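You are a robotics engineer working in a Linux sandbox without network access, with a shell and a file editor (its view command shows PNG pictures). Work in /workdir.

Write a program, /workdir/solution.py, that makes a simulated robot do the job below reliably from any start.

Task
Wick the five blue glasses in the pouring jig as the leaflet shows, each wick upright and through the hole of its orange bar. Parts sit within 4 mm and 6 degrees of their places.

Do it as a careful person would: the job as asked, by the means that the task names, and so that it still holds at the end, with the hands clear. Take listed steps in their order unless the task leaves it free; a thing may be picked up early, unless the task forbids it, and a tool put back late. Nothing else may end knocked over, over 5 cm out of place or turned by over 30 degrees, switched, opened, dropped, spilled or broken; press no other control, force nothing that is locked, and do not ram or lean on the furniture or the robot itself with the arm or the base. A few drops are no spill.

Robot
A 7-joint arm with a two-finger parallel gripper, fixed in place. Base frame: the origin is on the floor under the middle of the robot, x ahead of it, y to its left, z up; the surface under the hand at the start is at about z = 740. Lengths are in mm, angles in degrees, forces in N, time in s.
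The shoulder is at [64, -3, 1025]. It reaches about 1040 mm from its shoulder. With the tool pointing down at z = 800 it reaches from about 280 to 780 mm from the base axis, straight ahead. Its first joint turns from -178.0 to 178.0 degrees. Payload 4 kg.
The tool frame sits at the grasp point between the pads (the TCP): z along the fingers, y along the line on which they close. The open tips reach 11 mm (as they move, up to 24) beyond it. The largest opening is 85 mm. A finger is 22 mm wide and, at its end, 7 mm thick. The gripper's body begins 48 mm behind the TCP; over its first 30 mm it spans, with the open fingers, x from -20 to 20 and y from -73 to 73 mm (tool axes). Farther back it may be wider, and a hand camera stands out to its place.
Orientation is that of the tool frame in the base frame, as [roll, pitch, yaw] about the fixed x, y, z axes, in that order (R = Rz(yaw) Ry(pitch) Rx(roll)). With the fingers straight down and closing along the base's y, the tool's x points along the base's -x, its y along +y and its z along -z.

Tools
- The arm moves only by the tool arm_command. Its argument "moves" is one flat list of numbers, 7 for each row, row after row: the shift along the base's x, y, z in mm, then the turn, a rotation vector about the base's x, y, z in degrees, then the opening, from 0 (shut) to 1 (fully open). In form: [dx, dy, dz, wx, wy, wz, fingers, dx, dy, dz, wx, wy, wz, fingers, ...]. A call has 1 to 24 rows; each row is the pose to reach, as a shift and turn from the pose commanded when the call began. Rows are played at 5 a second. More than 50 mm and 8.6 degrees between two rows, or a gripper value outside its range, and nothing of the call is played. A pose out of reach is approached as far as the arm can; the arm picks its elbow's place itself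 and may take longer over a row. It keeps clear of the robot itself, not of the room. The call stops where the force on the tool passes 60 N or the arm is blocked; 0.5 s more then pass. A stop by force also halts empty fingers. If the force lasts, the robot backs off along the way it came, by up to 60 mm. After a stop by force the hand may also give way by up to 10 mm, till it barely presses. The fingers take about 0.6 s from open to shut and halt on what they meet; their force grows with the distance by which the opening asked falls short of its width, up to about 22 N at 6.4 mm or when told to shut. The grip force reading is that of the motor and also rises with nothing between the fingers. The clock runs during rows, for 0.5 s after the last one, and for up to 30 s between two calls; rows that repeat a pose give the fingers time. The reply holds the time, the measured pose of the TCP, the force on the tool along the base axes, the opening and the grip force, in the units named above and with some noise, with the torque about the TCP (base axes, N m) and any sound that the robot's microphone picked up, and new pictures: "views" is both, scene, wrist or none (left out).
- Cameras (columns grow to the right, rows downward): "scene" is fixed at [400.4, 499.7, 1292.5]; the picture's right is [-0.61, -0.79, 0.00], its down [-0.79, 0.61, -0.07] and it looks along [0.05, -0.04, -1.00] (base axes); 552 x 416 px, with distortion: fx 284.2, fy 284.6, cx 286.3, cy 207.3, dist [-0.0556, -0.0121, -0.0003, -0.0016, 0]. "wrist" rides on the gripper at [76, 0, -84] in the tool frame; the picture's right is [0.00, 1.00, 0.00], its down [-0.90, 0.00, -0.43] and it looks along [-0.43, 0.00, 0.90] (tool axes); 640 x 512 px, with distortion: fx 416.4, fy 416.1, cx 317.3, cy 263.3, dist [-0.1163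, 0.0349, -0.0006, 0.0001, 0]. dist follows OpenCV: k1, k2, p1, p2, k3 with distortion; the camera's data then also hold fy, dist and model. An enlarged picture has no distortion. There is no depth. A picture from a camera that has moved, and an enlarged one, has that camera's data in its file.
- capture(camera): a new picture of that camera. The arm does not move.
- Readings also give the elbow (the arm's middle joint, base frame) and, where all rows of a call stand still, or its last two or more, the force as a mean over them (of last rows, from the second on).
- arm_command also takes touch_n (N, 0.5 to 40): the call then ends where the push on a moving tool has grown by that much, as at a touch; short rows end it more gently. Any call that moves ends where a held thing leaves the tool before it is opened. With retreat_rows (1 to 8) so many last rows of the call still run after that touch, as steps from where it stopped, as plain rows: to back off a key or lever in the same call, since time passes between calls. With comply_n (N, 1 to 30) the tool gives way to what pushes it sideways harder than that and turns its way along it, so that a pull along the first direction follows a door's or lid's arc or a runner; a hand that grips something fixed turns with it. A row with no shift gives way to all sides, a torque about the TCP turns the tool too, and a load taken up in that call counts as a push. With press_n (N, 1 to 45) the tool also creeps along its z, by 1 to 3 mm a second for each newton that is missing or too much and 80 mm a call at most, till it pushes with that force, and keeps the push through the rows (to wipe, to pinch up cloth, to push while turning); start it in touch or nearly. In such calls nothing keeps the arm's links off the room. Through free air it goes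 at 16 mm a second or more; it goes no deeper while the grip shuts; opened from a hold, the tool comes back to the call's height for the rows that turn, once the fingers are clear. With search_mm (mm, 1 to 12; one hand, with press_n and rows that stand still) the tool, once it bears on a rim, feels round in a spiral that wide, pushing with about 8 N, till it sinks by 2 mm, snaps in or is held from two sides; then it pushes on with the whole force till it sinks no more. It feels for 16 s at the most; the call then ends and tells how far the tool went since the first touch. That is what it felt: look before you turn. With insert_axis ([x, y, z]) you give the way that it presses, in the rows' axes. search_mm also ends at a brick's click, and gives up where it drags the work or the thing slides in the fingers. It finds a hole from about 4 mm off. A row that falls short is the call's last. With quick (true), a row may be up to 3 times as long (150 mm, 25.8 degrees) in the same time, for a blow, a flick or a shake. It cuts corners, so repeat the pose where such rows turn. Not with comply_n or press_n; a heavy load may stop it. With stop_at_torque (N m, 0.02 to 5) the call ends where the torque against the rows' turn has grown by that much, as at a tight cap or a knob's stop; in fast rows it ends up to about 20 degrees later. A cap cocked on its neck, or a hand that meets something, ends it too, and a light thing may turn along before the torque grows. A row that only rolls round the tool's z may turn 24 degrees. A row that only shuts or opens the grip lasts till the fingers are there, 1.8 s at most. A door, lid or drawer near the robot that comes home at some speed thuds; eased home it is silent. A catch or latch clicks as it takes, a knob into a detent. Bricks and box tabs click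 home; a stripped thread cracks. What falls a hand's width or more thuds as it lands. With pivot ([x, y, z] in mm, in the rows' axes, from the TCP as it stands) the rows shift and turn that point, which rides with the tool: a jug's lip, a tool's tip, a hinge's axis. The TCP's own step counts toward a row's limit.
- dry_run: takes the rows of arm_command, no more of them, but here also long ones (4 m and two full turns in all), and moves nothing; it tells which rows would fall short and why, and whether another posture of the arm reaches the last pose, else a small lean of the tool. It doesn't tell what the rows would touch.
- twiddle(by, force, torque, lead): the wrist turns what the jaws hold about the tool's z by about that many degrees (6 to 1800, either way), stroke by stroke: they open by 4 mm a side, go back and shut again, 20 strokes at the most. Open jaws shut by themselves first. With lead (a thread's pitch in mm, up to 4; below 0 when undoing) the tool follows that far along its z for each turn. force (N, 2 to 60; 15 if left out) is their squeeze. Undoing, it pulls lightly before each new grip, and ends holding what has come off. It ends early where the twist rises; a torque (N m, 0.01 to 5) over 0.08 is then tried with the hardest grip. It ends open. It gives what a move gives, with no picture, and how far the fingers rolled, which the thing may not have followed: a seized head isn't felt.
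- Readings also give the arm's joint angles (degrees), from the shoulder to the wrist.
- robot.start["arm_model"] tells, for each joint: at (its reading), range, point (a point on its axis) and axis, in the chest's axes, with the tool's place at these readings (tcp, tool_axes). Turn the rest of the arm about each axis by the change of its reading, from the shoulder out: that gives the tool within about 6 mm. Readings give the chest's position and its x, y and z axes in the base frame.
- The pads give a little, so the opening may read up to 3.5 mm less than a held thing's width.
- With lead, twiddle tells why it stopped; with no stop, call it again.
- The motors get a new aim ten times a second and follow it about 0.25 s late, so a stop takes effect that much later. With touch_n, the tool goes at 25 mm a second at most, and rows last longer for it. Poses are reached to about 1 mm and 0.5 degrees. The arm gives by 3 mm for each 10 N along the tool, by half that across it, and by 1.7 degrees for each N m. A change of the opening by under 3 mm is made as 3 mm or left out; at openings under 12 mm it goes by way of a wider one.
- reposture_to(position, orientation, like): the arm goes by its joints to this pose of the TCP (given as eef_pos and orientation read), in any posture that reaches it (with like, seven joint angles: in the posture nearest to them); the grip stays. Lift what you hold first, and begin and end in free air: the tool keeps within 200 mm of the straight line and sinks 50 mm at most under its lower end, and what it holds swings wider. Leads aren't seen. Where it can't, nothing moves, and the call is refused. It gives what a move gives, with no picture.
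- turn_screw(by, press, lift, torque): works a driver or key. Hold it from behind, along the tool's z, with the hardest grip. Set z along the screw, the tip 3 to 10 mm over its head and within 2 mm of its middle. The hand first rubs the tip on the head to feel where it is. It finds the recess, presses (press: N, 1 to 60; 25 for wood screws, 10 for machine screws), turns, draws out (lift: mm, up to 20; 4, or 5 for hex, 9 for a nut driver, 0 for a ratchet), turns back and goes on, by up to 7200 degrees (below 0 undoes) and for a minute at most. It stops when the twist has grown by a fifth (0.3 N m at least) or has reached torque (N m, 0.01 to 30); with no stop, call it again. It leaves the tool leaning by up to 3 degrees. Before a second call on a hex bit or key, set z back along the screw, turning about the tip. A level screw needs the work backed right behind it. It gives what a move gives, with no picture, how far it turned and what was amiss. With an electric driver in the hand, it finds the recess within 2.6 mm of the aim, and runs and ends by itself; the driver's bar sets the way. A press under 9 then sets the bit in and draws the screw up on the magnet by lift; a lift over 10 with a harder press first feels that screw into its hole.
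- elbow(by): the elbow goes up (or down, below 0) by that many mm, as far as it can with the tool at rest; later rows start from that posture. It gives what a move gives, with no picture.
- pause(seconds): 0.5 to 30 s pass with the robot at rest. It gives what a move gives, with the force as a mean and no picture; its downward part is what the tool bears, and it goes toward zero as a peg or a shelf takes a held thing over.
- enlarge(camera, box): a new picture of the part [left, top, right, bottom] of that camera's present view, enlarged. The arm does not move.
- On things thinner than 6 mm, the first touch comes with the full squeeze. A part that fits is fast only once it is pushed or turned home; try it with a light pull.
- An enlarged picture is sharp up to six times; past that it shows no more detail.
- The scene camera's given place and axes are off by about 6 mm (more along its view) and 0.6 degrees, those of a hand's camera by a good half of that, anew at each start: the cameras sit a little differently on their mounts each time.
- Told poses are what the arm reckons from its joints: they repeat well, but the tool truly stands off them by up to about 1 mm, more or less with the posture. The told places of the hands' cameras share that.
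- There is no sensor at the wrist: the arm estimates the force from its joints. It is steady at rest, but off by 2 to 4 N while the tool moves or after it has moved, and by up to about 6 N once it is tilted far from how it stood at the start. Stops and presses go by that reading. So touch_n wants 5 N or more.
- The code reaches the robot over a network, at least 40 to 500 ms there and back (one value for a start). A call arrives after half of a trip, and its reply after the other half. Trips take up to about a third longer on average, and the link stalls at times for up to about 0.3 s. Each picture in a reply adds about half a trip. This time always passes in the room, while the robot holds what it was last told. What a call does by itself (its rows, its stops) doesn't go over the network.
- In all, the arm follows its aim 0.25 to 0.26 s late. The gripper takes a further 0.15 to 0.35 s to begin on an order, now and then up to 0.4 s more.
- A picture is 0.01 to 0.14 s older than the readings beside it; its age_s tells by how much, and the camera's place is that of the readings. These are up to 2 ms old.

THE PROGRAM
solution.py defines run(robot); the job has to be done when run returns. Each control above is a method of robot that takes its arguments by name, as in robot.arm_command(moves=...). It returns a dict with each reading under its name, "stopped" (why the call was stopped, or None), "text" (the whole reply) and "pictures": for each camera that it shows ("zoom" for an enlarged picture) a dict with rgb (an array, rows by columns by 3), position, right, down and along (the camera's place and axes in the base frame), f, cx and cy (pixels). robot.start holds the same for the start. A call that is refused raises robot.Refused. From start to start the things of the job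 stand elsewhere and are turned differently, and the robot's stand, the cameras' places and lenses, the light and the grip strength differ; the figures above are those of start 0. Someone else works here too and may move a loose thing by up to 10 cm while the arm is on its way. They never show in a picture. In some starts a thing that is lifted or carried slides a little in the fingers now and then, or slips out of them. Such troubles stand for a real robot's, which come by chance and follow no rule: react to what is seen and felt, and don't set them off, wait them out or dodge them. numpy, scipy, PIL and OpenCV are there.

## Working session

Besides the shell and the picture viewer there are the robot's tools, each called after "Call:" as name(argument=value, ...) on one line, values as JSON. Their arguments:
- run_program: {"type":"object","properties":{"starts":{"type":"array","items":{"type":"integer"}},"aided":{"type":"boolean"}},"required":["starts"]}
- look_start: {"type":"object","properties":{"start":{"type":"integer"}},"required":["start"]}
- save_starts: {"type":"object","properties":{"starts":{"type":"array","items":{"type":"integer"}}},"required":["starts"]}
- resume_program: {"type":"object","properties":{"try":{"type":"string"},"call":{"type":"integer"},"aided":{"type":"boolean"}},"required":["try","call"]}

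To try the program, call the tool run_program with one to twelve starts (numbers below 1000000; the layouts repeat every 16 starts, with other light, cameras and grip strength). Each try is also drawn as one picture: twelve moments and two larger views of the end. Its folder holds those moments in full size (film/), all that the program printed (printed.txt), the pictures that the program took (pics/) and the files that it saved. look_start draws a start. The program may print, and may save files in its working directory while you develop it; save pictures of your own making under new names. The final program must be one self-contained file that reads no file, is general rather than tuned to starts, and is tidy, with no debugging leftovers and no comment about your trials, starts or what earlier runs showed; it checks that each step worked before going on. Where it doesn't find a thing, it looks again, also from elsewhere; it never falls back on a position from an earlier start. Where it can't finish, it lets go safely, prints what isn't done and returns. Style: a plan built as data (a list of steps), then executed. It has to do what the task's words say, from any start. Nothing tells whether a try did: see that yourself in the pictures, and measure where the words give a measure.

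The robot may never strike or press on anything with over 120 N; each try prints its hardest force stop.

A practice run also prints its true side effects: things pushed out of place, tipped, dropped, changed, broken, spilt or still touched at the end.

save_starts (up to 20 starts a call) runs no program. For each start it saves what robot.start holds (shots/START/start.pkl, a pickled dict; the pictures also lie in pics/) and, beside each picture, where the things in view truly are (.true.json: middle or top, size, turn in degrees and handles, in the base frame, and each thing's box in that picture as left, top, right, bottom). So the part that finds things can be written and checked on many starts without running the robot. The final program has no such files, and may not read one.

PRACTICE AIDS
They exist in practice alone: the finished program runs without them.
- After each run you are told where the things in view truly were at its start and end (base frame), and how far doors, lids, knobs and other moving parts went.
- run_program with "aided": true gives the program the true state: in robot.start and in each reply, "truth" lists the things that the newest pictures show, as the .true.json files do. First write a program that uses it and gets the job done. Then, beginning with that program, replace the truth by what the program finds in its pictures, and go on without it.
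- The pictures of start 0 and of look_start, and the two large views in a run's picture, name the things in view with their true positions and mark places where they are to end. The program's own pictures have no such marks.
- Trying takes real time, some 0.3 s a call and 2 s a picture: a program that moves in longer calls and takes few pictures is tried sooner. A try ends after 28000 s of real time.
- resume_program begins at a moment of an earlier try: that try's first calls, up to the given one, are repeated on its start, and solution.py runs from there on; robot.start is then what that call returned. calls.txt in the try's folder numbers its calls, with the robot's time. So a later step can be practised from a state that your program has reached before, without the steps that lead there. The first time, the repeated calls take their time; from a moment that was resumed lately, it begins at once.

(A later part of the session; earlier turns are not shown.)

Call:
run_program(starts=[272,273,274,275,276,277,278,279,280,281,282,283], aided=true)

```text
start 272: the program ran to its end; ended at 810 s after 368 calls; force stops 0; side effects: none; picture: runs/021_start272/film.png
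truly, at the start (base frame, mm): blue flower glass middle [264.0, 460.0, 770.0], turned -159.0 degrees; long wick middle [623.0, 86.0, 794.0], turned -45.0 degrees; centring bar middle [329.0, 612.0, 747.0], turned 145.0 degrees; blue flower glass middle [146.0, 546.0, 770.0], turned -148.0 degrees; long wick middle [653.0, 116.0, 794.0], turned -45.0 degrees; centring bar middle [284.0, 366.0, 747.0], turned 162.0 degrees; blue flower glass middle [224.0, 705.0, 770.0], turned -52.0 degrees; long wick middle [682.0, 145.0, 794.0], turned -45.0 degrees; centring bar middle [526.0, 166.0, 747.0], turned 113.0 degrees; blue flower glass middle [219.0, 592.0, 770.0], turned 70.0 degrees; long wick middle [712.0, 175.0, 794.0], turned -45.0 degrees; centring bar middle [461.0, 320.0, 747.0], turned 29.0 degrees; blue flower glass middle [369.0, 716.0, 770.0], turned 21.0 degrees; long wick middle [742.0, 205.0, 794.0], turned -45.0 degrees; centring bar middle [744.0, 89.0, 747.0], turned 85.0 degrees; matchbox middle [-50.0, 601.0, 758.0], turned -45.0 degrees
truly, at the end (base frame, mm): blue flower glass middle [598.0, 272.0, 776.0], turned 135.0 degrees; long wick middle [597.0, 272.0, 803.0], turned -105.0 degrees; centring bar middle [492.0, 378.0, 807.0], turned 135.0 degrees; blue flower glass middle [491.0, 378.0, 776.0], turned 180.0 degrees; long wick middle [544.0, 326.0, 803.0], turned -150.0 degrees; centring bar middle [545.0, 326.0, 807.0], turned 135.0 degrees; blue flower glass middle [439.0, 432.0, 776.0], turned -180.0 degrees; long wick middle [492.0, 378.0, 803.0], turned -120.0 degrees; centring bar middle [597.0, 273.0, 807.0], turned 135.0 degrees; blue flower glass middle [544.0, 326.0, 776.0], turned -134.0 degrees; long wick middle [437.0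, 431.0, 803.0], turned 44.0 degrees; centring bar middle [385.0, 484.0, 807.0], turned 135.0 degrees; blue flower glass middle [385.0, 484.0, 776.0], turned -89.0 degrees; long wick middle [385.0, 485.0, 803.0], turned -120.0 degrees; centring bar middle [437.0, 431.0, 807.0], turned 135.0 degrees; wicking leaflet middle [597.0, 468.0, 883.0], turned -51.0 degrees
Done.

start 273: the program ran to its end; ended at 850 s after 382 calls; force stops 0; side effects: none; picture: runs/021_start273/film.png
truly, at the start (base frame, mm): blue flower glass middle [284.0, 291.0, 770.0], turned -30.0 degrees; long wick middle [729.0, -91.0, 794.0], turned -45.0 degrees; centring bar middle [285.0, 397.0, 747.0], turned -133.0 degrees; blue flower glass middle [361.0, 351.0, 770.0], turned 37.0 degrees; long wick middle [759.0, -62.0, 794.0], turned -45.0 degrees; centring bar middle [469.0, 508.0, 747.0], turned -77.0 degrees; blue flower glass middle [466.0, 234.0, 770.0], turned 124.0 degrees; long wick middle [788.0, -32.0, 794.0], turned -45.0 degrees; centring bar middle [448.0, 133.0, 747.0], turned -56.0 degrees; blue flower glass middle [422.0, 401.0, 770.0], turned 49.0 degrees; long wick middle [818.0, -2.0, 794.0], turned -45.0 degrees; centring bar middle [583.0, 95.0, 747.0], turned 23.0 degrees; blue flower glass middle [332.0, 448.0, 770.0], turned -11.0 degrees; long wick middle [848.0, 28.0, 794.0], turned -45.0 degrees; centring bar middle [663.0, 30.0, 747.0], turned 46.0 degrees; sealed scent vial middle [113.0, 495.0, 771.0], turned -45.0 degrees
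truly, at the end (base frame, mm): blue flower glass middle [650.0, 149.0, 776.0], turned -45.0 degrees; long wick middle [704.0, 95.0, 803.0], turned -101.0 degrees; centring bar middle [598.0, 201.0, 807.0], turned 135.0 degrees; blue flower glass middle [545.0, 254.0, 776.0], turned -45.0 degrees; long wick middle [650.0, 148.0, 803.0], turned -132.0 degrees; centring bar middle [649.0, 149.0, 807.0], turned 135.0 degrees; blue flower glass middle [703.0, 96.0, 776.0], turned -45.0 degrees; long wick middle [597.0, 202.0, 803.0], turned -147.0 degrees; centring bar middle [704.0, 95.0, 807.0], turned 135.0 degrees; blue flower glass middle [491.0, 308.0, 776.0], turned 45.0 degrees; long wick middle [544.0, 255.0, 803.0], turned -134.0 degrees; centring bar middle [491.0, 307.0, 807.0], turned 135.0 degrees; blue flower glass middle [598.0, 202.0, 776.0], turned -45.0 degrees; long wick middle [491.0, 307.0, 803.0], turned -116.0 degrees; centring bar middle [545.0, 255.0, 807.0], turned 135.0 degrees; wicking leaflet middle [707.0, 284.0, 883.0], turned -52.0 degrees
Done.

start 274: the program ran to its end; ended at 703 s after 378 calls; force stops 0; side effects: none; picture: runs/021_start274/film.png
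truly, at the start (base frame, mm): blue flower glass middle [289.0, 524.0, 770.0], turned -12.0 degrees; long wick middle [623.0, 86.0, 794.0], turned -45.0 degrees; centring bar middle [283.0, 421.0, 747.0], turned 44.0 degrees; blue flower glass middle [312.0, 752.0, 770.0], turned 178.0 degrees; long wick middle [653.0, 116.0, 794.0], turned -45.0 degrees; centring bar middle [437.0, 287.0, 747.0], turned 173.0 degrees; blue flower glass middle [339.0, 653.0, 770.0], turned 5.0 degrees; long wick middle [682.0, 145.0, 794.0], turned -45.0 degrees; centring bar middle [518.0, 181.0, 747.0], turned -20.0 degrees; blue flower glass middle [243.0, 688.0, 770.0], turned -103.0 degrees; long wick middle [712.0, 175.0, 794.0], turned -45.0 degrees; centring bar middle [558.0, 45.0, 747.0], turned -125.0 degrees; blue flower glass middle [168.0, 505.0, 770.0], turned 60.0 degrees; long wick middle [742.0, 205.0, 794.0], turned -45.0 degrees; centring bar middle [724.0, 258.0, 747.0], turned 121.0 degrees
truly, at the end (base frame, mm): blue flower glass middle [598.0, 272.0, 776.0], turned -45.0 degrees; long wick middle [598.0, 272.0, 803.0], turned -165.0 degrees; centring bar middle [544.0, 325.0, 807.0], turned 135.0 degrees; blue flower glass middle [384.0, 485.0, 776.0], turned 45.0 degrees; long wick middle [545.0, 325.0, 803.0], turned -105.0 degrees; centring bar middle [440.0, 430.0, 807.0], turned -45.0 degrees; blue flower glass middle [492.0, 379.0, 776.0], turned 135.0 degrees; long wick middle [491.0, 378.0, 803.0], turned -165.0 degrees; centring bar middle [598.0, 272.0, 807.0], turned -45.0 degrees; blue flower glass middle [438.0, 431.0, 776.0], turned 135.0 degrees; long wick middle [439.0, 431.0, 803.0], turned 75.0 degrees; centring bar middle [491.0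, 379.0, 807.0], turned -45.0 degrees; blue flower glass middle [544.0, 325.0, 776.0], turned 45.0 degrees; long wick middle [385.0, 484.0, 803.0], turned -55.0 degrees; centring bar middle [384.0, 485.0, 807.0], turned -45.0 degrees; wicking leaflet middle [594.0, 493.0, 883.0], turned -47.0 degrees
Done.

start 275: the program ran to its end; ended at 745 s after 404 calls; force stops 0; side effects: none; picture: runs/021_start275/film.png
truly, at the start (base frame, mm): blue flower glass middle [532.0, 108.0, 770.0], turned -117.0 degrees; long wick middle [729.0, -20.0, 794.0], turned -45.0 degrees; centring bar middle [316.0, 492.0, 747.0], turned 18.0 degrees; blue flower glass middle [205.0, 485.0, 770.0], turned -133.0 degrees; long wick middle [759.0, 9.0, 794.0], turned -45.0 degrees; centring bar middle [654.0, 23.0, 747.0], turned 156.0 degrees; blue flower glass middle [395.0, 605.0, 770.0], turned -165.0 degrees; centring bar middle [482.0, 248.0, 747.0], turned 9.0 degrees; blue flower glass middle [352.0, 287.0, 770.0], turned -25.0 degrees; long wick middle [818.0, 69.0, 794.0], turned -45.0 degrees; centring bar middle [835.0, 189.0, 747.0], turned 159.0 degrees; blue flower glass middle [412.0, 364.0, 770.0], turned 8.0 degrees; centring bar middle [724.0, 101.0, 747.0], turned -80.0 degrees; matchbox middle [56.0, 495.0, 758.0], turned -45.0 degrees; sealed scent vial middle [113.0, 566.0, 771.0], turned -45.0 degrees; candle tin middle [21.0, 587.0, 760.0], turned -45.0 degrees
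truly, at the end (base frame, mm): blue flower glass middle [651.0, 220.0, 776.0], turned 45.0 degrees; long wick middle [703.0, 166.0, 803.0], turned -27.0 degrees; centring bar middle [703.0, 166.0, 807.0], turned 135.0 degrees; blue flower glass middle [545.0, 325.0, 776.0], turned -135.0 degrees; long wick middle [651.0, 220.0, 803.0], turned -117.0 degrees; centring bar middle [597.0, 272.0, 807.0], turned -45.0 degrees; blue flower glass middle [492.0, 379.0, 776.0], turned -135.0 degrees; long wick middle [597.0, 273.0, 803.0], turned 33.0 degrees; centring bar middle [650.0, 220.0, 807.0], turned 135.0 degrees; blue flower glass middle [703.0, 166.0, 776.0], turned -90.0 degrees; long wick middle [544.0, 325.0, 803.0], turned 95.0 degrees; centring bar middle [491.0, 377.0, 807.0], turned 135.0 degrees; blue flower glass middle [598.0, 271.0, 776.0], turned -45.0 degrees; long wick middle [491.0, 378.0, 803.0], turned 49.0 degrees; centring bar middle [545.0, 325.0, 807.0], turned -45.0 degrees; wicking leaflet middle [671.0, 411.0, 883.0], turned -48.0 degrees
Done.

start 276: the program ran to its end; ended at 1420 s after 682 calls; force stops 0; side effects: none; picture: runs/021_start276/film.png
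truly, at the start (base frame, mm): blue flower glass middle [238.0, 547.0, 770.0], turned 61.0 degrees; long wick middle [588.0, 50.0, 794.0], turned -45.0 degrees; centring bar middle [202.0, 345.0, 747.0], turned -101.0 degrees; blue flower glass middle [328.0, 588.0, 770.0], turned 111.0 degrees; long wick middle [617.0, 80.0, 794.0], turned -45.0 degrees; centring bar middle [493.0, 118.0, 747.0], turned 131.0 degrees; blue flower glass middle [294.0, 389.0, 770.0], turned -3.0 degrees; long wick middle [647.0, 110.0, 794.0], turned -45.0 degrees; centring bar middle [562.0, 155.0, 747.0], turned 50.0 degrees; blue flower glass middle [117.0, 489.0, 770.0], turned 36.0 degrees; long wick middle [677.0, 140.0, 794.0], turned -45.0 degrees; centring bar middle [643.0, 188.0, 747.0], turned 177.0 degrees; blue flower glass middle [263.0, 631.0, 770.0], turned -140.0 degrees; long wick middle [706.0, 169.0, 794.0], turned -45.0 degrees; centring bar middle [361.0, 301.0, 747.0], turned -1.0 degrees; matchbox middle [-85.0, 566.0, 758.0], turned -45.0 degrees
truly, at the end (base frame, mm): blue flower glass middle [510.0, 290.0, 776.0], turned 45.0 degrees; long wick middle [562.0, 237.0, 803.0], turned -15.0 degrees; centring bar middle [562.0, 238.0, 807.0], turned 135.0 degrees; blue flower glass middle [403.0, 397.0, 776.0], turned 45.0 degrees; long wick middle [509.0, 291.0, 803.0], turned 15.0 degrees; centring bar middle [456.0, 343.0, 807.0], turned 135.0 degrees; blue flower glass middle [351.0, 450.0, 776.0], turned 0.0 degrees; long wick middle [456.0, 344.0, 803.0], turned 180.0 degrees; centring bar middle [509.0, 290.0, 807.0], turned 135.0 degrees; blue flower glass middle [562.0, 237.0, 776.0], turned 0.0 degrees; long wick middle [403.0, 396.0, 803.0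], turned -60.0 degrees; centring bar middle [351.0, 449.0, 807.0], turned 135.0 degrees; blue flower glass middle [456.0, 344.0, 776.0], turned -135.0 degrees; long wick middle [350.0, 449.0, 803.0], turned 90.0 degrees; centring bar middle [402.0, 396.0, 807.0], turned -45.0 degrees; wicking leaflet middle [566.0, 453.0, 883.0], turned -45.0 degrees
glass at seat 5: stopped in row 6: the held thing left the tool; the commanded pose is now the measured one
glass at seat 5: stopped in row 7: the held thing left the tool; the commanded pose is now the measured one
glass at seat 5: stopped in row 5: the held thing left the tool; the commanded pose is now the measured one
glass at seat 1: the fingers did not close on the glass
Done.

start 277: the program ran to its end; ended at 618 s after 368 calls; force stops 0; side effects: none; picture: runs/021_start277/film.png
truly, at the start (base frame, mm): blue flower glass middle [482.0, 98.0, 770.0], turned -131.0 degrees; long wick middle [501.0, -430.0, 794.0], turned -90.0 degrees; centring bar middle [509.0, 26.0, 747.0], turned -78.0 degrees; blue flower glass middle [564.0, 248.0, 770.0], turned 5.0 degrees; long wick middle [543.0, -430.0, 794.0], turned -90.0 degrees; centring bar middle [530.0, -57.0, 747.0], turned 148.0 degrees; blue flower glass middle [614.0, 166.0, 770.0], turned 36.0 degrees; long wick middle [585.0, -430.0, 794.0], turned -90.0 degrees; centring bar middle [524.0, -173.0, 747.0], turned 156.0 degrees; blue flower glass middle [726.0, 110.0, 770.0], turned -84.0 degrees; long wick middle [627.0, -430.0, 794.0], turned -90.0 degrees; centring bar middle [441.0, -200.0, 747.0], turned 126.0 degrees; blue flower glass middle [777.0, 200.0, 770.0], turned -54.0 degrees; centring bar middle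 [497.0, -340.0, 747.0], turned 133.0 degrees; wicking leaflet middle [745.0, -157.0, 883.0], turned -90.0 degrees
truly, at the end (base frame, mm): blue flower glass middle [615.0, -280.0, 776.0], turned -180.0 degrees; long wick middle [615.0, -280.0, 803.0], turned -150.0 degrees; centring bar middle [615.0, -129.0, 807.0], turned -90.0 degrees; blue flower glass middle [615.0, -129.0, 776.0], turned -1.0 degrees; long wick middle [615.0, -205.0, 803.0], turned -30.0 degrees; centring bar middle [616.0, -55.0, 807.0], turned 90.0 degrees; blue flower glass middle [616.0, -205.0, 776.0], turned 0.0 degrees; long wick middle [615.0, -130.0, 803.0], turned 165.0 degrees; centring bar middle [615.0, 20.0, 807.0], turned 90.0 degrees; blue flower glass middle [616.0, -55.0, 776.0], turned -90.0 degrees; long wick middle [615.0, -55.0, 803.0], turned 18.0 degrees; centring bar middle [615.0, -205.0, 807.0], turned -89.0 degrees; blue flower glass middle [615.0, 20.0, 776.0], turned -135.0 degrees; long wick middle [615.0, 20.0, 803.0], turned -8.0 degrees; centring bar middle [615.0, -280.0, 807.0], turned -90.0 degrees; wicking leaflet middle [745.0, -157.0, 883.0], turned -90.0 degrees
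Done.

start 278: the program ran to its end; ended at 1113 s after 612 calls; force stops 0; side effects: none; picture: runs/021_start278/film.png
truly, at the start (base frame, mm): blue flower glass middle [323.0, 568.0, 770.0], turned -111.0 degrees; long wick middle [694.0, -56.0, 794.0], turned -45.0 degrees; centring bar middle [402.0, 314.0, 747.0], turned -137.0 degrees; blue flower glass middle [218.0, 448.0, 770.0], turned -128.0 degrees; long wick middle [723.0, -26.0, 794.0], turned -45.0 degrees; centring bar middle [508.0, 182.0, 747.0], turned -8.0 degrees; blue flower glass middle [290.0, 351.0, 770.0], turned 63.0 degrees; long wick middle [753.0, 4.0, 794.0], turned -45.0 degrees; centring bar middle [583.0, 74.0, 747.0], turned -95.0 degrees; blue flower glass middle [351.0, 459.0, 770.0], turned 121.0 degrees; long wick middle [783.0, 34.0, 794.0], turned -45.0 degrees; centring bar middle [360.0, 241.0, 747.0], turned 99.0 degrees; blue flower glass middle [437.0, 541.0, 770.0], turned -96.0 degrees; long wick middle [812.0, 63.0, 794.0], turned -45.0 degrees; centring bar middle [751.0, -104.0, 747.0], turned 157.0 degrees; wicking leaflet middle [646.0, 346.0, 883.0], turned -42.0 degrees
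truly, at the end (base frame, mm): blue flower glass middle [456.0, 343.0, 776.0], turned 46.0 degrees; long wick middle [668.0, 131.0, 803.0], turned -138.0 degrees; centring bar middle [615.0, 184.0, 807.0], turned 135.0 degrees; blue flower glass middle [561.0, 238.0, 776.0], turned -90.0 degrees; long wick middle [614.0, 184.0, 803.0], turned 13.0 degrees; centring bar middle [456.0, 343.0, 807.0], turned 135.0 degrees; blue flower glass middle [667.0, 132.0, 776.0], turned 45.0 degrees; long wick middle [563.0, 237.0, 803.0], turned -165.0 degrees; centring bar middle [563.0, 237.0, 807.0], turned -45.0 degrees; blue flower glass middle [615.0, 184.0, 776.0], turned 90.0 degrees; long wick middle [510.0, 290.0, 803.0], turned -144.0 degrees; centring bar middle [669.0, 131.0, 807.0], turned 135.0 degrees; blue flower glass middle [509.0, 290.0, 776.0], turned -89.0 degrees; long wick middle [455.0, 343.0, 803.0], turned 37.0 degrees; centring bar middle [509.0, 290.0, 807.0], turned -45.0 degrees; wicking leaflet middle [646.0, 346.0, 883.0], turned -42.0 degrees
glass at seat 4: stopped in row 6: the held thing left the tool; the commanded pose is now the measured one
bar at seat 1: stopped in row 8: the held thing left the tool; the commanded pose is now the measured one
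Done.

start 279: the program ran to its end; ended at 719 s after 401 calls; force stops 0; side effects: none; picture: runs/021_start279/film.png
truly, at the start (base frame, mm): blue flower glass middle [164.0, 540.0, 770.0], turned -105.0 degrees; long wick middle [658.0, 121.0, 794.0], turned -45.0 degrees; centring bar middle [372.0, 412.0, 747.0], turned -6.0 degrees; blue flower glass middle [286.0, 597.0, 770.0], turned -141.0 degrees; long wick middle [688.0, 151.0, 794.0], turned -45.0 degrees; centring bar middle [583.0, 201.0, 747.0], turned -161.0 degrees; blue flower glass middle [152.0, 661.0, 770.0], turned -137.0 degrees; long wick middle [718.0, 181.0, 794.0], turned -45.0 degrees; centring bar middle [306.0, 511.0, 747.0], turned -22.0 degrees; blue flower glass middle [323.0, 668.0, 770.0], turned 117.0 degrees; long wick middle [747.0, 210.0, 794.0], turned -45.0 degrees; centring bar middle [506.0, 299.0, 747.0], turned -26.0 degrees; blue flower glass middle [401.0, 769.0, 770.0], turned 168.0 degrees; long wick middle [777.0, 240.0, 794.0], turned -45.0 degrees; centring bar middle [709.0, 76.0, 747.0], turned 150.0 degrees; wicking leaflet middle [577.0, 539.0, 883.0], turned -45.0 degrees
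truly, at the end (base frame, mm): blue flower glass middle [634.0, 308.0, 776.0], turned 135.0 degrees; long wick middle [632.0, 308.0, 803.0], turned -123.0 degrees; centring bar middle [579.0, 360.0, 807.0], turned -45.0 degrees; blue flower glass middle [580.0, 361.0, 776.0], turned 91.0 degrees; long wick middle [580.0, 361.0, 803.0], turned -150.0 degrees; centring bar middle [526.0, 414.0, 807.0], turned -45.0 degrees; blue flower glass middle [527.0, 415.0, 776.0], turned 180.0 degrees; long wick middle [526.0, 414.0, 803.0], turned -102.0 degrees; centring bar middle [633.0, 308.0, 807.0], turned -45.0 degrees; blue flower glass middle [472.0, 466.0, 776.0], turned -180.0 degrees; long wick middle [474.0, 467.0, 803.0], turned -72.0 degrees; centring bar middle [419.0, 519.0, 807.0], turned -46.0 degrees; blue flower glass middle [420.0, 520.0, 776.0], turned 135.0 degrees; long wick middle [420.0, 519.0, 803.0], turned -115.0 degrees; centring bar middle [473.0, 466.0, 807.0], turned 135.0 degrees; wicking leaflet middle [577.0, 539.0, 883.0], turned -45.0 degrees
Done.

start 280: the program ran to its end; ended at 857 s after 422 calls; force stops 0; side effects: none; picture: runs/021_start280/film.png
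truly, at the start (base frame, mm): blue flower glass middle [310.0, 372.0, 770.0], turned 134.0 degrees; long wick middle [694.0, 86.0, 794.0], turned -45.0 degrees; centring bar middle [429.0, 299.0, 747.0], turned -116.0 degrees; blue flower glass middle [379.0, 660.0, 770.0], turned -51.0 degrees; long wick middle [723.0, 116.0, 794.0], turned -45.0 degrees; centring bar middle [394.0, 416.0, 747.0], turned -72.0 degrees; blue flower glass middle [220.0, 546.0, 770.0], turned 24.0 degrees; long wick middle [753.0, 145.0, 794.0], turned -45.0 degrees; centring bar middle [470.0, 366.0, 747.0], turned 12.0 degrees; blue flower glass middle [344.0, 514.0, 770.0], turned 169.0 degrees; long wick middle [783.0, 175.0, 794.0], turned -45.0 degrees; centring bar middle [545.0, 268.0, 747.0], turned 6.0 degrees; blue flower glass middle [292.0, 616.0, 770.0], turned 167.0 degrees; long wick middle [812.0, 205.0, 794.0], turned -45.0 degrees; centring bar middle [914.0, 240.0, 747.0], turned 126.0 degrees; matchbox middle [21.0, 601.0, 758.0], turned -45.0 degrees
truly, at the end (base frame, mm): blue flower glass middle [669.0, 272.0, 776.0], turned 0.0 degrees; long wick middle [668.0, 273.0, 803.0], turned -165.0 degrees; centring bar middle [669.0, 273.0, 807.0], turned -45.0 degrees; blue flower glass middle [457.0, 485.0, 776.0], turned -90.0 degrees; long wick middle [615.0, 325.0, 803.0], turned 36.0 degrees; centring bar middle [562.0, 379.0, 807.0], turned -45.0 degrees; blue flower glass middle [563.0, 379.0, 776.0], turned -45.0 degrees; long wick middle [562.0, 378.0, 803.0], turned -102.0 degrees; centring bar middle [510.0, 432.0, 807.0], turned 135.0 degrees; blue flower glass middle [616.0, 326.0, 776.0], turned 134.0 degrees; long wick middle [509.0, 431.0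, 803.0], turned 35.0 degrees; centring bar middle [615.0, 326.0, 807.0], turned 135.0 degrees; blue flower glass middle [510.0, 431.0, 776.0], turned 135.0 degrees; long wick middle [457.0, 484.0, 803.0], turned 36.0 degrees; centring bar middle [456.0, 484.0, 807.0], turned 135.0 degrees; wicking leaflet middle [674.0, 443.0, 883.0], turned -45.0 degrees
glass at seat 5: the glass is not as it was seen
Done.

start 281: the program ran to its end; ended at 846 s after 437 calls; force stops 0; side effects: none; picture: runs/021_start281/film.png
truly, at the start (base frame, mm): blue flower glass middle [313.0, 336.0, 770.0], turned -78.0 degrees; centring bar middle [540.0, 559.0, 747.0], turned -116.0 degrees; blue flower glass middle [240.0, 391.0, 770.0], turned 84.0 degrees; centring bar middle [485.0, 269.0, 747.0], turned -59.0 degrees; blue flower glass middle [489.0, 413.0, 770.0], turned 147.0 degrees; centring bar middle [393.0, 254.0, 747.0], turned 143.0 degrees; blue flower glass middle [393.0, 442.0, 770.0], turned 61.0 degrees; long wick middle [853.0, 34.0, 794.0], turned -45.0 degrees; centring bar middle [518.0, 146.0, 747.0], turned -55.0 degrees; blue flower glass middle [431.0, 530.0, 770.0], turned 131.0 degrees; long wick middle [883.0, 63.0, 794.0], turned -45.0 degrees; centring bar middle [709.0, 18.0, 747.0], turned -33.0 degrees
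truly, at the end (base frame, mm): blue flower glass middle [739.0, 131.0, 776.0], turned 0.0 degrees; long wick middle [738.0, 132.0, 803.0], turned -101.0 degrees; centring bar middle [580.0, 291.0, 807.0], turned 135.0 degrees; blue flower glass middle [686.0, 184.0, 776.0], turned -90.0 degrees; long wick middle [685.0, 184.0, 803.0], turned 7.0 degrees; centring bar middle [527.0, 343.0, 807.0], turned -45.0 degrees; blue flower glass middle [633.0, 236.0, 776.0], turned -45.0 degrees; long wick middle [632.0, 237.0, 803.0], turned -81.0 degrees; centring bar middle [739.0, 131.0, 807.0], turned -45.0 degrees; blue flower glass middle [581.0, 291.0, 776.0], turned -90.0 degrees; long wick middle [580.0, 290.0, 803.0], turned 79.0 degrees; centring bar middle [686.0, 184.0, 807.0], turned 135.0 degrees; blue flower glass middle [527.0, 343.0, 776.0], turned 90.0 degrees; long wick middle [527.0, 343.0, 803.0], turned 38.0 degrees; centring bar middle [633.0, 237.0, 807.0], turned 135.0 degrees; wicking leaflet middle [755.0, 330.0, 883.0], turned -42.0 degrees
wick at seat 4: the wick slid in the fingers
Done.

start 282: the program ran to its end; ended at 663 s after 386 calls; force stops 0; side effects: none; picture: runs/021_start282/film.png
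truly, at the start (base frame, mm): blue flower glass middle [404.0, 605.0, 770.0], turned 104.0 degrees; long wick middle [658.0, 50.0, 794.0], turned -45.0 degrees; centring bar middle [488.0, 252.0, 747.0], turned -174.0 degrees; blue flower glass middle [243.0, 434.0, 770.0], turned -59.0 degrees; long wick middle [688.0, 80.0, 794.0], turned -45.0 degrees; centring bar middle [323.0, 332.0, 747.0], turned 45.0 degrees; blue flower glass middle [403.0, 353.0, 770.0], turned -176.0 degrees; long wick middle [718.0, 110.0, 794.0], turned -45.0 degrees; centring bar middle [619.0, 136.0, 747.0], turned -111.0 degrees; blue flower glass middle [282.0, 574.0, 770.0], turned 69.0 degrees; long wick middle [747.0, 140.0, 794.0], turned -45.0 degrees; centring bar middle [710.0, 200.0, 749.0], turned -127.0 degrees; blue flower glass middle [355.0, 509.0, 770.0], turned -10.0 degrees; long wick middle [777.0, 169.0, 794.0], turned -45.0 degrees; centring bar middle [631.0, 7.0, 747.0], turned 68.0 degrees; matchbox middle [-14.0, 566.0, 758.0], turned -45.0 degrees
truly, at the end (base frame, mm): blue flower glass middle [421.0, 449.0, 776.0], turned 135.0 degrees; long wick middle [632.0, 237.0, 803.0], turned 60.0 degrees; centring bar middle [474.0, 396.0, 807.0], turned -45.0 degrees; blue flower glass middle [579.0, 290.0, 776.0], turned -90.0 degrees; long wick middle [579.0, 291.0, 803.0], turned 30.0 degrees; centring bar middle [633.0, 237.0, 807.0], turned -44.0 degrees; blue flower glass middle [633.0, 237.0, 776.0], turned 135.0 degrees; long wick middle [527.0, 342.0, 803.0], turned -165.0 degrees; centring bar middle [579.0, 290.0, 807.0], turned -45.0 degrees; blue flower glass middle [473.0, 397.0, 776.0], turned 90.0 degrees; long wick middle [474.0, 397.0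, 803.0], turned -131.0 degrees; centring bar middle [420.0, 448.0, 807.0], turned -45.0 degrees; blue flower glass middle [527.0, 343.0, 776.0], turned 0.0 degrees; long wick middle [420.0, 449.0, 803.0], turned 63.0 degrees; centring bar middle [526.0, 343.0, 807.0], turned -45.0 degrees; wicking leaflet middle [637.0, 453.0, 883.0], turned -45.0 degrees
Done.

start 283: the program ran to its end; ended at 647 s after 372 calls; force stops 0; side effects: none; picture: runs/021_start283/film.png
truly, at the start (base frame, mm): blue flower glass middle [196.0, 528.0, 770.0], turned 28.0 degrees; long wick middle [658.0, 50.0, 794.0], turned -45.0 degrees; centring bar middle [353.0, 269.0, 747.0], turned -44.0 degrees; blue flower glass middle [333.0, 454.0, 770.0], turned -92.0 degrees; long wick middle [688.0, 80.0, 794.0], turned -45.0 degrees; centring bar middle [227.0, 438.0, 747.0], turned 79.0 degrees; blue flower glass middle [441.0, 333.0, 770.0], turned -127.0 degrees; long wick middle [718.0, 110.0, 794.0], turned -45.0 degrees; centring bar middle [533.0, 106.0, 747.0], turned 38.0 degrees; blue flower glass middle [442.0, 645.0, 770.0], turned 138.0 degrees; long wick middle [747.0, 139.0, 794.0], turned -45.0 degrees; centring bar middle [480.0, 258.0, 747.0], turned -81.0 degrees; blue flower glass middle [303.0, 667.0, 770.0], turned -123.0 degrees; long wick middle [777.0, 169.0, 794.0], turned -45.0 degrees; centring bar middle [783.0, 73.0, 747.0], turned 145.0 degrees; sealed scent vial middle [42.0, 636.0, 771.0], turned -45.0 degrees
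truly, at the end (base frame, mm): blue flower glass middle [527.0, 344.0, 776.0], turned 45.0 degrees; long wick middle [633.0, 236.0, 803.0], turned -90.0 degrees; centring bar middle [580.0, 290.0, 807.0], turned 135.0 degrees; blue flower glass middle [580.0, 290.0, 776.0], turned -180.0 degrees; long wick middle [580.0, 291.0, 803.0], turned -90.0 degrees; centring bar middle [526.0, 344.0, 807.0], turned -45.0 degrees; blue flower glass middle [634.0, 237.0, 776.0], turned 90.0 degrees; long wick middle [527.0, 343.0, 803.0], turned 15.0 degrees; centring bar middle [633.0, 237.0, 807.0], turned 135.0 degrees; blue flower glass middle [421.0, 449.0, 776.0], turned 90.0 degrees; long wick middle [473.0, 396.0, 803.0], turned -117.0 degrees; centring bar middle [420.0, 450.0, 807.0], turned 135.0 degrees; blue flower glass middle [473.0, 397.0, 776.0], turned 90.0 degrees; long wick middle [420.0, 450.0, 803.0], turned 37.0 degrees; centring bar middle [473.0, 397.0, 807.0], turned 135.0 degrees; wicking leaflet middle [643.0, 407.0, 883.0], turned -47.0 degrees
Done.
```

```bash
cd /workdir && cat src/30_jig.py src/40_parts.py src/50_fallen.py
```

```text
# ---------------------------------------------------------------- the jig, the rack and the leaflet

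def seek_block(view, likeness, z, size, step, border):
    """The flat pose at which a block of this size best matches `likeness(points)`, and its score."""
    points = ground_of(view, z, step, size[0] / 2)
    image = np.nan_to_num(likeness(points)).astype(np.float32)
    local = grid(Pose.flat([0, 0, 0], 0), *[size[0] / 2 + 2 * border] * 2, step)
    best = (-1.0, None)
    for yaw in np.arange(0, 180, 2.0):
        beyond = np.abs(local @ turn("z", yaw))[..., :2] - size[:2] / 2
        inside, rim = beyond.max(-1) < 0, (beyond.max(-1) > step) & (beyond.max(-1) < step + border)
        ends = rim & (beyond[..., 0] > 0)
        kernel = inside / inside.sum() - 0.8 * (rim & ~ends) / (rim & ~ends).sum() - 0.2 * ends / ends.sum()
        score = cv2.filter2D(image, -1, kernel.astype(np.float32), borderType=cv2.BORDER_CONSTANT)
        spot = np.unravel_index(score.argmax(), score.shape)
        if score[spot] > best[0]:
            best = (float(score[spot]), Pose.flat(at_height(points[spot], z - size[2]), yaw))
    return best[1], best[0]


def seek_jig(view):
    """The long dark-brown block, with its y axis pointing away from the robot."""
    def brown(points):
        return (ramp(view.sample("warm", points), 0.05, 0.12) * ramp(view.sample("red", points), 0.04, 0.09)
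                * ramp(-view.sample("light", points), 0.05, 0.25))

    pose, score = seek_block(view, brown, TABLE_Z + JIG_SIZE[2], JIG_SIZE, 5.0, 15.0)
    if pose.R[:, 1] @ (pose.p - SHOULDER) < 0:
        pose = Pose.flat(pose.p, pose.yaw + 180)
    return pose, score


def seek_rack(view):
    """The narrow block of light wood that holds the wicks."""
    def wooden(points):
        return (ramp(view.sample("warm", points), 0.08, 0.16) * ramp(-view.sample("red", points), -0.22, -0.16)
                * ramp(view.sample("light", points), -0.7, -0.5))

    return seek_block(view, wooden, TABLE_Z + RACK_SIZE[2], RACK_SIZE, 3.0, 9.0)


def jig_outline(view, pose):
    return [("warm", *silhouette(view, pose, block_edges(JIG_SIZE, 4.0)), 0.012)]


def rack_outline(view, pose):
    return [("warm", *silhouette(view, pose, block_edges(RACK_SIZE, 3.0)), 0.012)]


def leaflet_face(across, up):
    """Points on the leaflet, whose frame sits in the middle of its front bottom edge."""
    across, up = np.broadcast_arrays(across, up)
    return np.stack([across, 0 * up, up], -1) @ turn("x", -LEAFLET_LEAN).T


def seek_leaflet(views, jig):
    """Where, behind the jig, pale paper borders on darker ground: first its foot, then its sides."""
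    def best_of(poses, inside, outside, **contrasts):
        points = np.array([pose.outer([outside, inside]) for pose in poses])
        steps = [np.min([np.diff(view.sample(name, points), axis=1)[:, 0] / full
                         for name, full in contrasts.items()], 0) for view in views]
        steps = np.clip(np.concatenate(steps, 1), -0.3, 1)
        scores = np.nansum(steps, 1) / np.maximum(np.isfinite(steps).sum(1), len(inside))
        return poses[scores.argmax()], float(scores.max())

    run, rise = np.linspace(-0.42, 0.42, 40) * LEAFLET_WIDTH, np.repeat(np.linspace(8, 110, 15), 2)
    side, half = np.tile([-1, 1], 15), LEAFLET_WIDTH / 2
    pose, foot = best_of([jig @ Pose.flat([0, back, 0], yaw) for back in np.arange(45, 220, 2.0)
                          for yaw in np.arange(-30, 30.1, 0.75)],
                         leaflet_face(run, 3.5), leaflet_face(run, 0) - [0, 4, 0], light=0.06, red=0.012)
    pose, sides = best_of([pose @ Pose.flat([shift, 0, 0], 0) for shift in np.arange(-160, 161, 1.5)],
                          leaflet_face(side * (half - 3.5), rise), leaflet_face(side * (half + 3.5), rise), light=0.1)
    return pose, min(foot, sides)


def behind_leaflet(view, leaflet, points):
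    """Whether the leaflet stands between the camera and the points."""
    face = leaflet @ Pose(np.zeros(3), turn("x", -LEAFLET_LEAN))
    eye, ends = face.inner(view.pose.p), face.inner(points)
    share = eye[1] / (eye[1] - ends[..., 1] + 1e-9)
    cut = eye + share[..., None] * (ends - eye)
    return (share > 0) & (share < 1) & (np.abs(cut[..., 0]) < LEAFLET_WIDTH / 2) & (cut[..., 2] < LEAFLET_LENGTH)


# ---------------------------------------------------------------- the parts

def bar_edges():
    """A block with a gap between its two feet."""
    edges = block_edges(BAR_SIZE, 2.0)
    x, z = np.abs(edges[:, 0, 0]), edges[:, 0, 2]
    feet = BAR_SIZE[0] / 2 - BAR_FOOT
    edges[(z == 0) & (x < feet - 3), 0, 2] = BAR_SIZE[2] - BAR_PLATE
    return edges[(z > 0) | (x > feet + 3)]


BAR_EDGES = bar_edges()


def bar_outline(view, pose):
    groups = [("warm", *silhouette(view, pose, BAR_EDGES), 0.03)]
    if view.scale_at(pose.p) > 2 and pose.tilt < TOPPLED:
        radial, tangents = circle(16)
        far_wall = radial @ pose.inner(view.pose.p) < 0
        rim = radial * HOLE_RADIUS + np.outer(BAR_SIZE[2] - 1.5 * far_wall, UP)
        groups.append(("warm", rim, tangents, -radial, 0.02))
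    return groups


def rim_curve(count=96):
    """Points and tangents along a glass's rim: eight petals, one of them on the x axis."""
    def curve(angle):
        dip = 1 - np.abs(np.cos(4 * angle)) ** 0.65
        radius = GLASS_RADIUS - 0.3 - 4.7 * dip
        return np.stack([radius * np.cos(angle), radius * np.sin(angle), GLASS_HEIGHT - 1 - 3.7 * dip], 1)

    angle = (np.arange(count) + 0.5) * 2 * np.pi / count
    return curve(angle), unit(curve(angle + 0.01) - curve(angle - 0.01))


RIM_POINTS, RIM_TANGENTS = rim_curve()


def cone_edges(sides=24):
    """The glass as a plain cone with flat sides, in the form that block_edges gives."""
    radial, tangents = circle(sides)
    foot, rim = 0.96 * GLASS_FOOT * radial, 0.96 * GLASS_RADIUS * radial + (GLASS_HEIGHT - 1.5) * UP
    walls, up = unit(np.cross(tangents, rim - foot)), np.tile(UP, (sides, 1))
    skew = tangents * np.tan(np.pi / sides)
    edges = [(foot + share * (rim - foot), unit(walls - skew), unit(walls + skew)) for share in np.linspace(0.1, 0.9, 12)]
    return np.concatenate([np.stack(edge, 1) for edge in edges + [(foot, walls, -up), (rim, walls, up)]])


CONE_EDGES = cone_edges()


def cone_outline(view, pose):
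    return [("cold", *silhouette(view, pose, CONE_EDGES), 0.008)]


def glass_outline(view, pose):
    """The rim of a standing glass, or the whole of one that lies."""
    if pose.tilt > TOPPLED:
        return cone_outline(view, pose)
    normals = unit(np.cross(RIM_TANGENTS, pose.inner(view.pose.p) - RIM_POINTS))
    return [("cold", RIM_POINTS + 0.95 * normals, RIM_TANGENTS, normals, 0.008)]


def rod_outline(view, pose, length=30):
    """The two sides of a wick's upper end."""
    axis = np.outer(np.linspace(WICK_LENGTH - length, WICK_LENGTH - 3, 16), UP)
    side = unit(np.cross(UP, pose.inner(view.pose.p)))
    normals = np.repeat([side, -side], len(axis), 0)
    return [("cream", np.r_[axis, axis] + ROD_RADIUS * normals, np.tile(UP, (len(normals), 1)), normals, 0.06)]


def foot_outline(view, pose):
    """The edge of a wick's metal foot."""
    radial, tangents = circle(40)
    return [("blue", radial * DISC_RADIUS + UP, tangents, radial, 0.03)]


def wick_outline(view, pose):
    """The foot, and as much of the rod as does not appear against it."""
    eye = pose.inner(view.pose.p)
    lowest = np.clip(1.2 * DISC_RADIUS * abs(eye[2]) / (np.hypot(*eye[:2]) + 1), 12, 80)
    return foot_outline(view, pose) + rod_outline(view, pose, WICK_LENGTH - lowest)


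def block_cloud(size, spacing):
    """Points on the top and the sides of a block."""
    half = np.asarray(size, float) / 2
    points = np.stack(np.meshgrid(*[np.linspace(-h, h, int(2 * h / spacing) + 2) for h in half]), -1).reshape(-1, 3)
    return points[np.any(np.abs(points[:, :2]) == half[:2], 1) | (points[:, 2] == half[2])] + half[2] * UP


def round_cloud(*rings):
    """Points on rings round the z axis, each given by its radius and height."""
    return np.concatenate([circle(int(radius) + 1)[0] * radius + z * UP for radius, z in rings])


@dataclass(eq=False)
class Kind:
    """A kind of part. Its frame sits in the middle of its underside.

    `rests` are the rolls at which it can lie on the table, and `carry` is how high it is lifted.
    """
    name: str
    size: np.ndarray
    cloud: np.ndarray
    outline: Callable
    colour: Callable
    symmetry: float
    seated_z: float
    seated_yaw: float
    rests: tuple
    carry: float


GLASS = Kind("glass", np.array([2 * GLASS_RADIUS, 2 * GLASS_RADIUS, GLASS_HEIGHT]),
             round_cloud(*zip(np.linspace(GLASS_FOOT, GLASS_RADIUS, 7), np.linspace(0, GLASS_HEIGHT, 7))),
             glass_outline, lambda view, points: ramp(view.sample("cold", points), 0.03, 0.09),
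             45.0, SEAT_FLOOR, 0.0, (0, 84, 180), 42.0)
WICK = Kind("wick", np.array([2 * DISC_RADIUS, 2 * DISC_RADIUS, WICK_LENGTH]),
            round_cloud((DISC_RADIUS, 0), *[(ROD_RADIUS, z) for z in np.linspace(5, WICK_LENGTH, 16)]),
            wick_outline, lambda view, points: (ramp(view.sample("thin", points), 0.04, 0.14)
                                                * ramp(view.sample("cream", points), -0.5, -0.3)),
            0.0, SEAT_FLOOR + GLASS_FLOOR, 0.0, (0, 95), 70.0)
BAR = Kind("bar", BAR_SIZE, block_cloud(BAR_SIZE, 7.0),
           bar_outline, lambda view, points: (ramp(view.sample("warm", points), 0.2, 0.35)
                                              * ramp(view.sample("red", points), 0.14, 0.2)
                                              * ramp(view.sample("light", points), -0.55, -0.35)),
           180.0, SEAT_FLOOR + GLASS_HEIGHT + BAR_PLATE - BAR_SIZE[2], 90.0, (0, 90, -90, 180), 70.0)
KINDS = (GLASS, WICK, BAR)


@dataclass(eq=False)
class Part:
    """One part; `astray` if it has fallen, so that a plain look over the table may miss it."""
    kind: Kind
    pose: Pose
    astray: bool = False

    @property
    def toppled(self):
        return self.pose.tilt > TOPPLED

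    @property
    def upright(self):
        return self.pose.tilt < 4

    @property
    def cloud(self):
        return self.pose.outer(self.kind.cloud)

    @property
    def middle(self):
        return self.pose.outer(self.kind.size[2] / 2 * UP)

    @property
    def lift(self):
        """How far its lowest point is above the table."""
        return self.cloud[:, 2].min() - TABLE_Z


STANDING = [6, 6, 0.01, 0.01, 0.01, 5]


def locate(kind, view, near, radius):
    """The upright pose, within `radius` of `near` and at its height, that fits best, and how well."""
    yaws = np.arange(0, max(kind.symmetry, 1), 5.0)
    pose, _ = seek_outline(view, kind.outline, [Pose.flat(near, yaw) for yaw in yaws], radius)
    return fit_edges([view], kind.outline, pose, STANDING, [2.5, 1.2])


def patches(kind, view):
    """Rough places on the table where a view shows a patch of this kind's colour."""
    ground = ground_of(view, TABLE_Z + 0.75 * kind.size[2], 4.0)
    colour = cv2.GaussianBlur(np.nan_to_num(kind.colour(view, ground)).astype(np.float32), (0, 0), 3.0)
    return ground[(colour == maximum_filter(colour, 9)) & (colour > 0.3)]


def locate_held(kind, view, tool, held):
    """The part's pose in the tool frame, allowing for a slide since it was at `held`, and the fit."""
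    def refined(pose, spread=(3, 1, 4, 1.5, 5, 1.5)):
        spread = np.r_[spread[:5], 5 if kind is GLASS else spread[5]]
        pose, share = fit_edges([view], outline, pose, spread, [2.0, 1.2, 0.8], about=tool)
        return tool.inverse() @ pose, share

    outline = foot_outline if kind is WICK else kind.outline
    fits = [refined(tool @ held)]
    yaws = np.arange(-20, 21, 5.0) if kind is GLASS else [0.0]
    sinks = (0, 5, 11, 18, 27, 36) if kind is WICK else (0, 5, 11, 18)
    for sink, swing in itertools.product(sinks, (0, 6, -6, 13, -13)):
        if max(share for _, share in fits) > 0.85:
            break
        slid = (tool.nudged([0, 0, 0, 0, swing, 0]) @ held).shifted(-sink * UP)
        twins = [slid @ Pose.flat([0, 0, 0], yaw) for yaw in yaws]
        fits.append(refined(seek_outline(view, outline, twins, 4.0)[0]))
    best, still = max(fits, key=lambda fit: fit[1]), refined(tool @ held, (0.3, 0.3, 0.3, 0.05, 0.05, 0.3))
    # A small tilt is hard to tell from noise, so it counts only where the part would not fit without it.
    if still[1] > best[1] - 0.06 and still[0].angle_to(best[0]) < (3 if kind is GLASS else 8):
        return still
    return best


def on_table(view, point):
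    """Whether the grey table top shows round this point."""
    ring = at_height(point, TABLE_Z) + np.concatenate([radius * circle(24)[0] for radius in (30, 45)])
    return np.mean((np.abs(view.sample("warm", ring)) < 0.06) & (view.sample("light", ring) > -0.6)) > 0.2


# ---------------------------------------------------------------- parts that have fallen

def resting(kind, roll):
    """A part rolled about its x axis, with its middle over the origin and its lowest point at zero."""
    pose = Pose(np.zeros(3), turn("x", roll)) @ Pose.flat(-kind.size[2] / 2 * UP, 0)
    return pose.shifted(-pose.outer(kind.cloud)[:, 2].min() * UP)


def nearest_rest(part):
    return min(part.kind.rests, key=lambda rest: abs(wrap(rest - part.pose.roll)))


def axes_along(axis):
    """Axes with this z axis and a level x axis."""
    return turn("ZX", [bearing(axis) + 90, np.degrees(np.arccos(np.clip(axis[2], -1, 1)))])


def blobs(kind, views, centre, known):
    """The largest clusters of points above the table that have a kind's colour in all views, or in most."""
    space = np.array([grid(centre.shifted(z * UP), 215, 240, 2.5) for z in range(3, 125, 3)])
    ayes = noes = 0
    for view in views:
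        view.blot_out(known)
        colour = np.where(view.sample("hidden", space) < 0.5, kind.colour(view, space), np.nan)
        ayes, noes = ayes + (colour > 0.5), noes + (colour < 0.25)
    for agreed in ((ayes >= 2) & (noes == 0), (ayes >= 2) & (ayes > 2 * noes)):
        labels = label(maximum_filter(agreed, 3))[0] * agreed
        sizes = np.bincount(labels.ravel())[1:]
        yield from (space[labels == k + 1] for k in np.argsort(-sizes)[:3] if sizes[k] > 12)


def rough_poses(kind, cloud):
    """The poses in which a part might fill this cloud of points."""
    middle = cloud.mean(0)
    axis = np.linalg.svd(cloud - middle, full_matrices=False)[2][0]
    if kind is WICK:
        runs = [(up, (cloud - middle) @ up) for up in (axis, -axis)]
        return [Pose(middle + start * up, axes_along(up))
                for up, run in runs for start in (run.min(), run.max() - WICK_LENGTH)]
    if kind is BAR:
        turns = [turn("ZX", [bearing(axis), rest]) for rest in kind.rests]
    else:
        turns = [np.eye(3), FINGERS_DOWN] + [axes_along(level(yaw)) for yaw in range(0, 360, 30)]
    return [Pose(middle - R[:, 2] * kind.size[2] / 2, R) for R in turns]


def refit(outline, views, part, spread, reaches):
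    """Fit a part in any attitude; `spread` is for shifts of its middle and turns about the base's axes."""
    pose, share = fit_edges(views, outline, part.pose, spread, reaches, Pose.flat(part.middle, 0))
    if part.kind is WICK or outline is cone_outline or (part.kind is GLASS and part.toppled):
        pose = Pose(pose.p, axes_along(pose.R[:, 2]))
    return Part(part.kind, pose, astray=True), share


def polish(views, part, spread):
    """The closest fit near a rough one."""
    kind, pose = part.kind, part.pose
    if not part.toppled:
        twins = [pose @ Pose.flat([0, 0, 0], yaw) for yaw in range(0, 45 if kind is GLASS else 1, 5)]
        pose, _ = max((seek_outline(view, kind.outline, twins, 8) for view in views), key=lambda found: found[1])
    return refit(kind.outline, views, Part(kind, pose), spread, [4, 2, 1.2])


def locate_fallen(kind, views, clouds):
    """The part that best fills one of these clouds of points, or None, and how well it fits the views.

    It is taken to lie on the table, or else level on something, unless it fits clearly better aslant.
    """
    outline, aslant, fits = cone_outline if kind is GLASS else kind.outline, [6, 6, 8, 10, 10, 10], []
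    roughs = [refit(outline, views, Part(kind, pose), aslant, [8, 4, 2, 1.2])
              for cloud in clouds for pose in rough_poses(kind, cloud)]
    for rough, _ in sorted(roughs, key=lambda fit: -fit[1])[:4]:
        low = Part(kind, Pose.flat(at_height(rough.middle, TABLE_Z), rough.pose.yaw) @ resting(kind, nearest_rest(rough)))
        raised = Part(kind, low.pose.shifted(rough.middle - low.middle))
        for start, spread, handicap in ((low, STANDING, 0), (raised, [6, 6, 6, 0.01, 0.01, 5], 0.06), (rough, aslant, 0.1)):
            part, share = polish(views, start, spread)
            if part.lift > -2:
                fits.append((part, share - handicap))
    return max(fits, key=lambda fit: fit[1], default=(None, 0.0))
```

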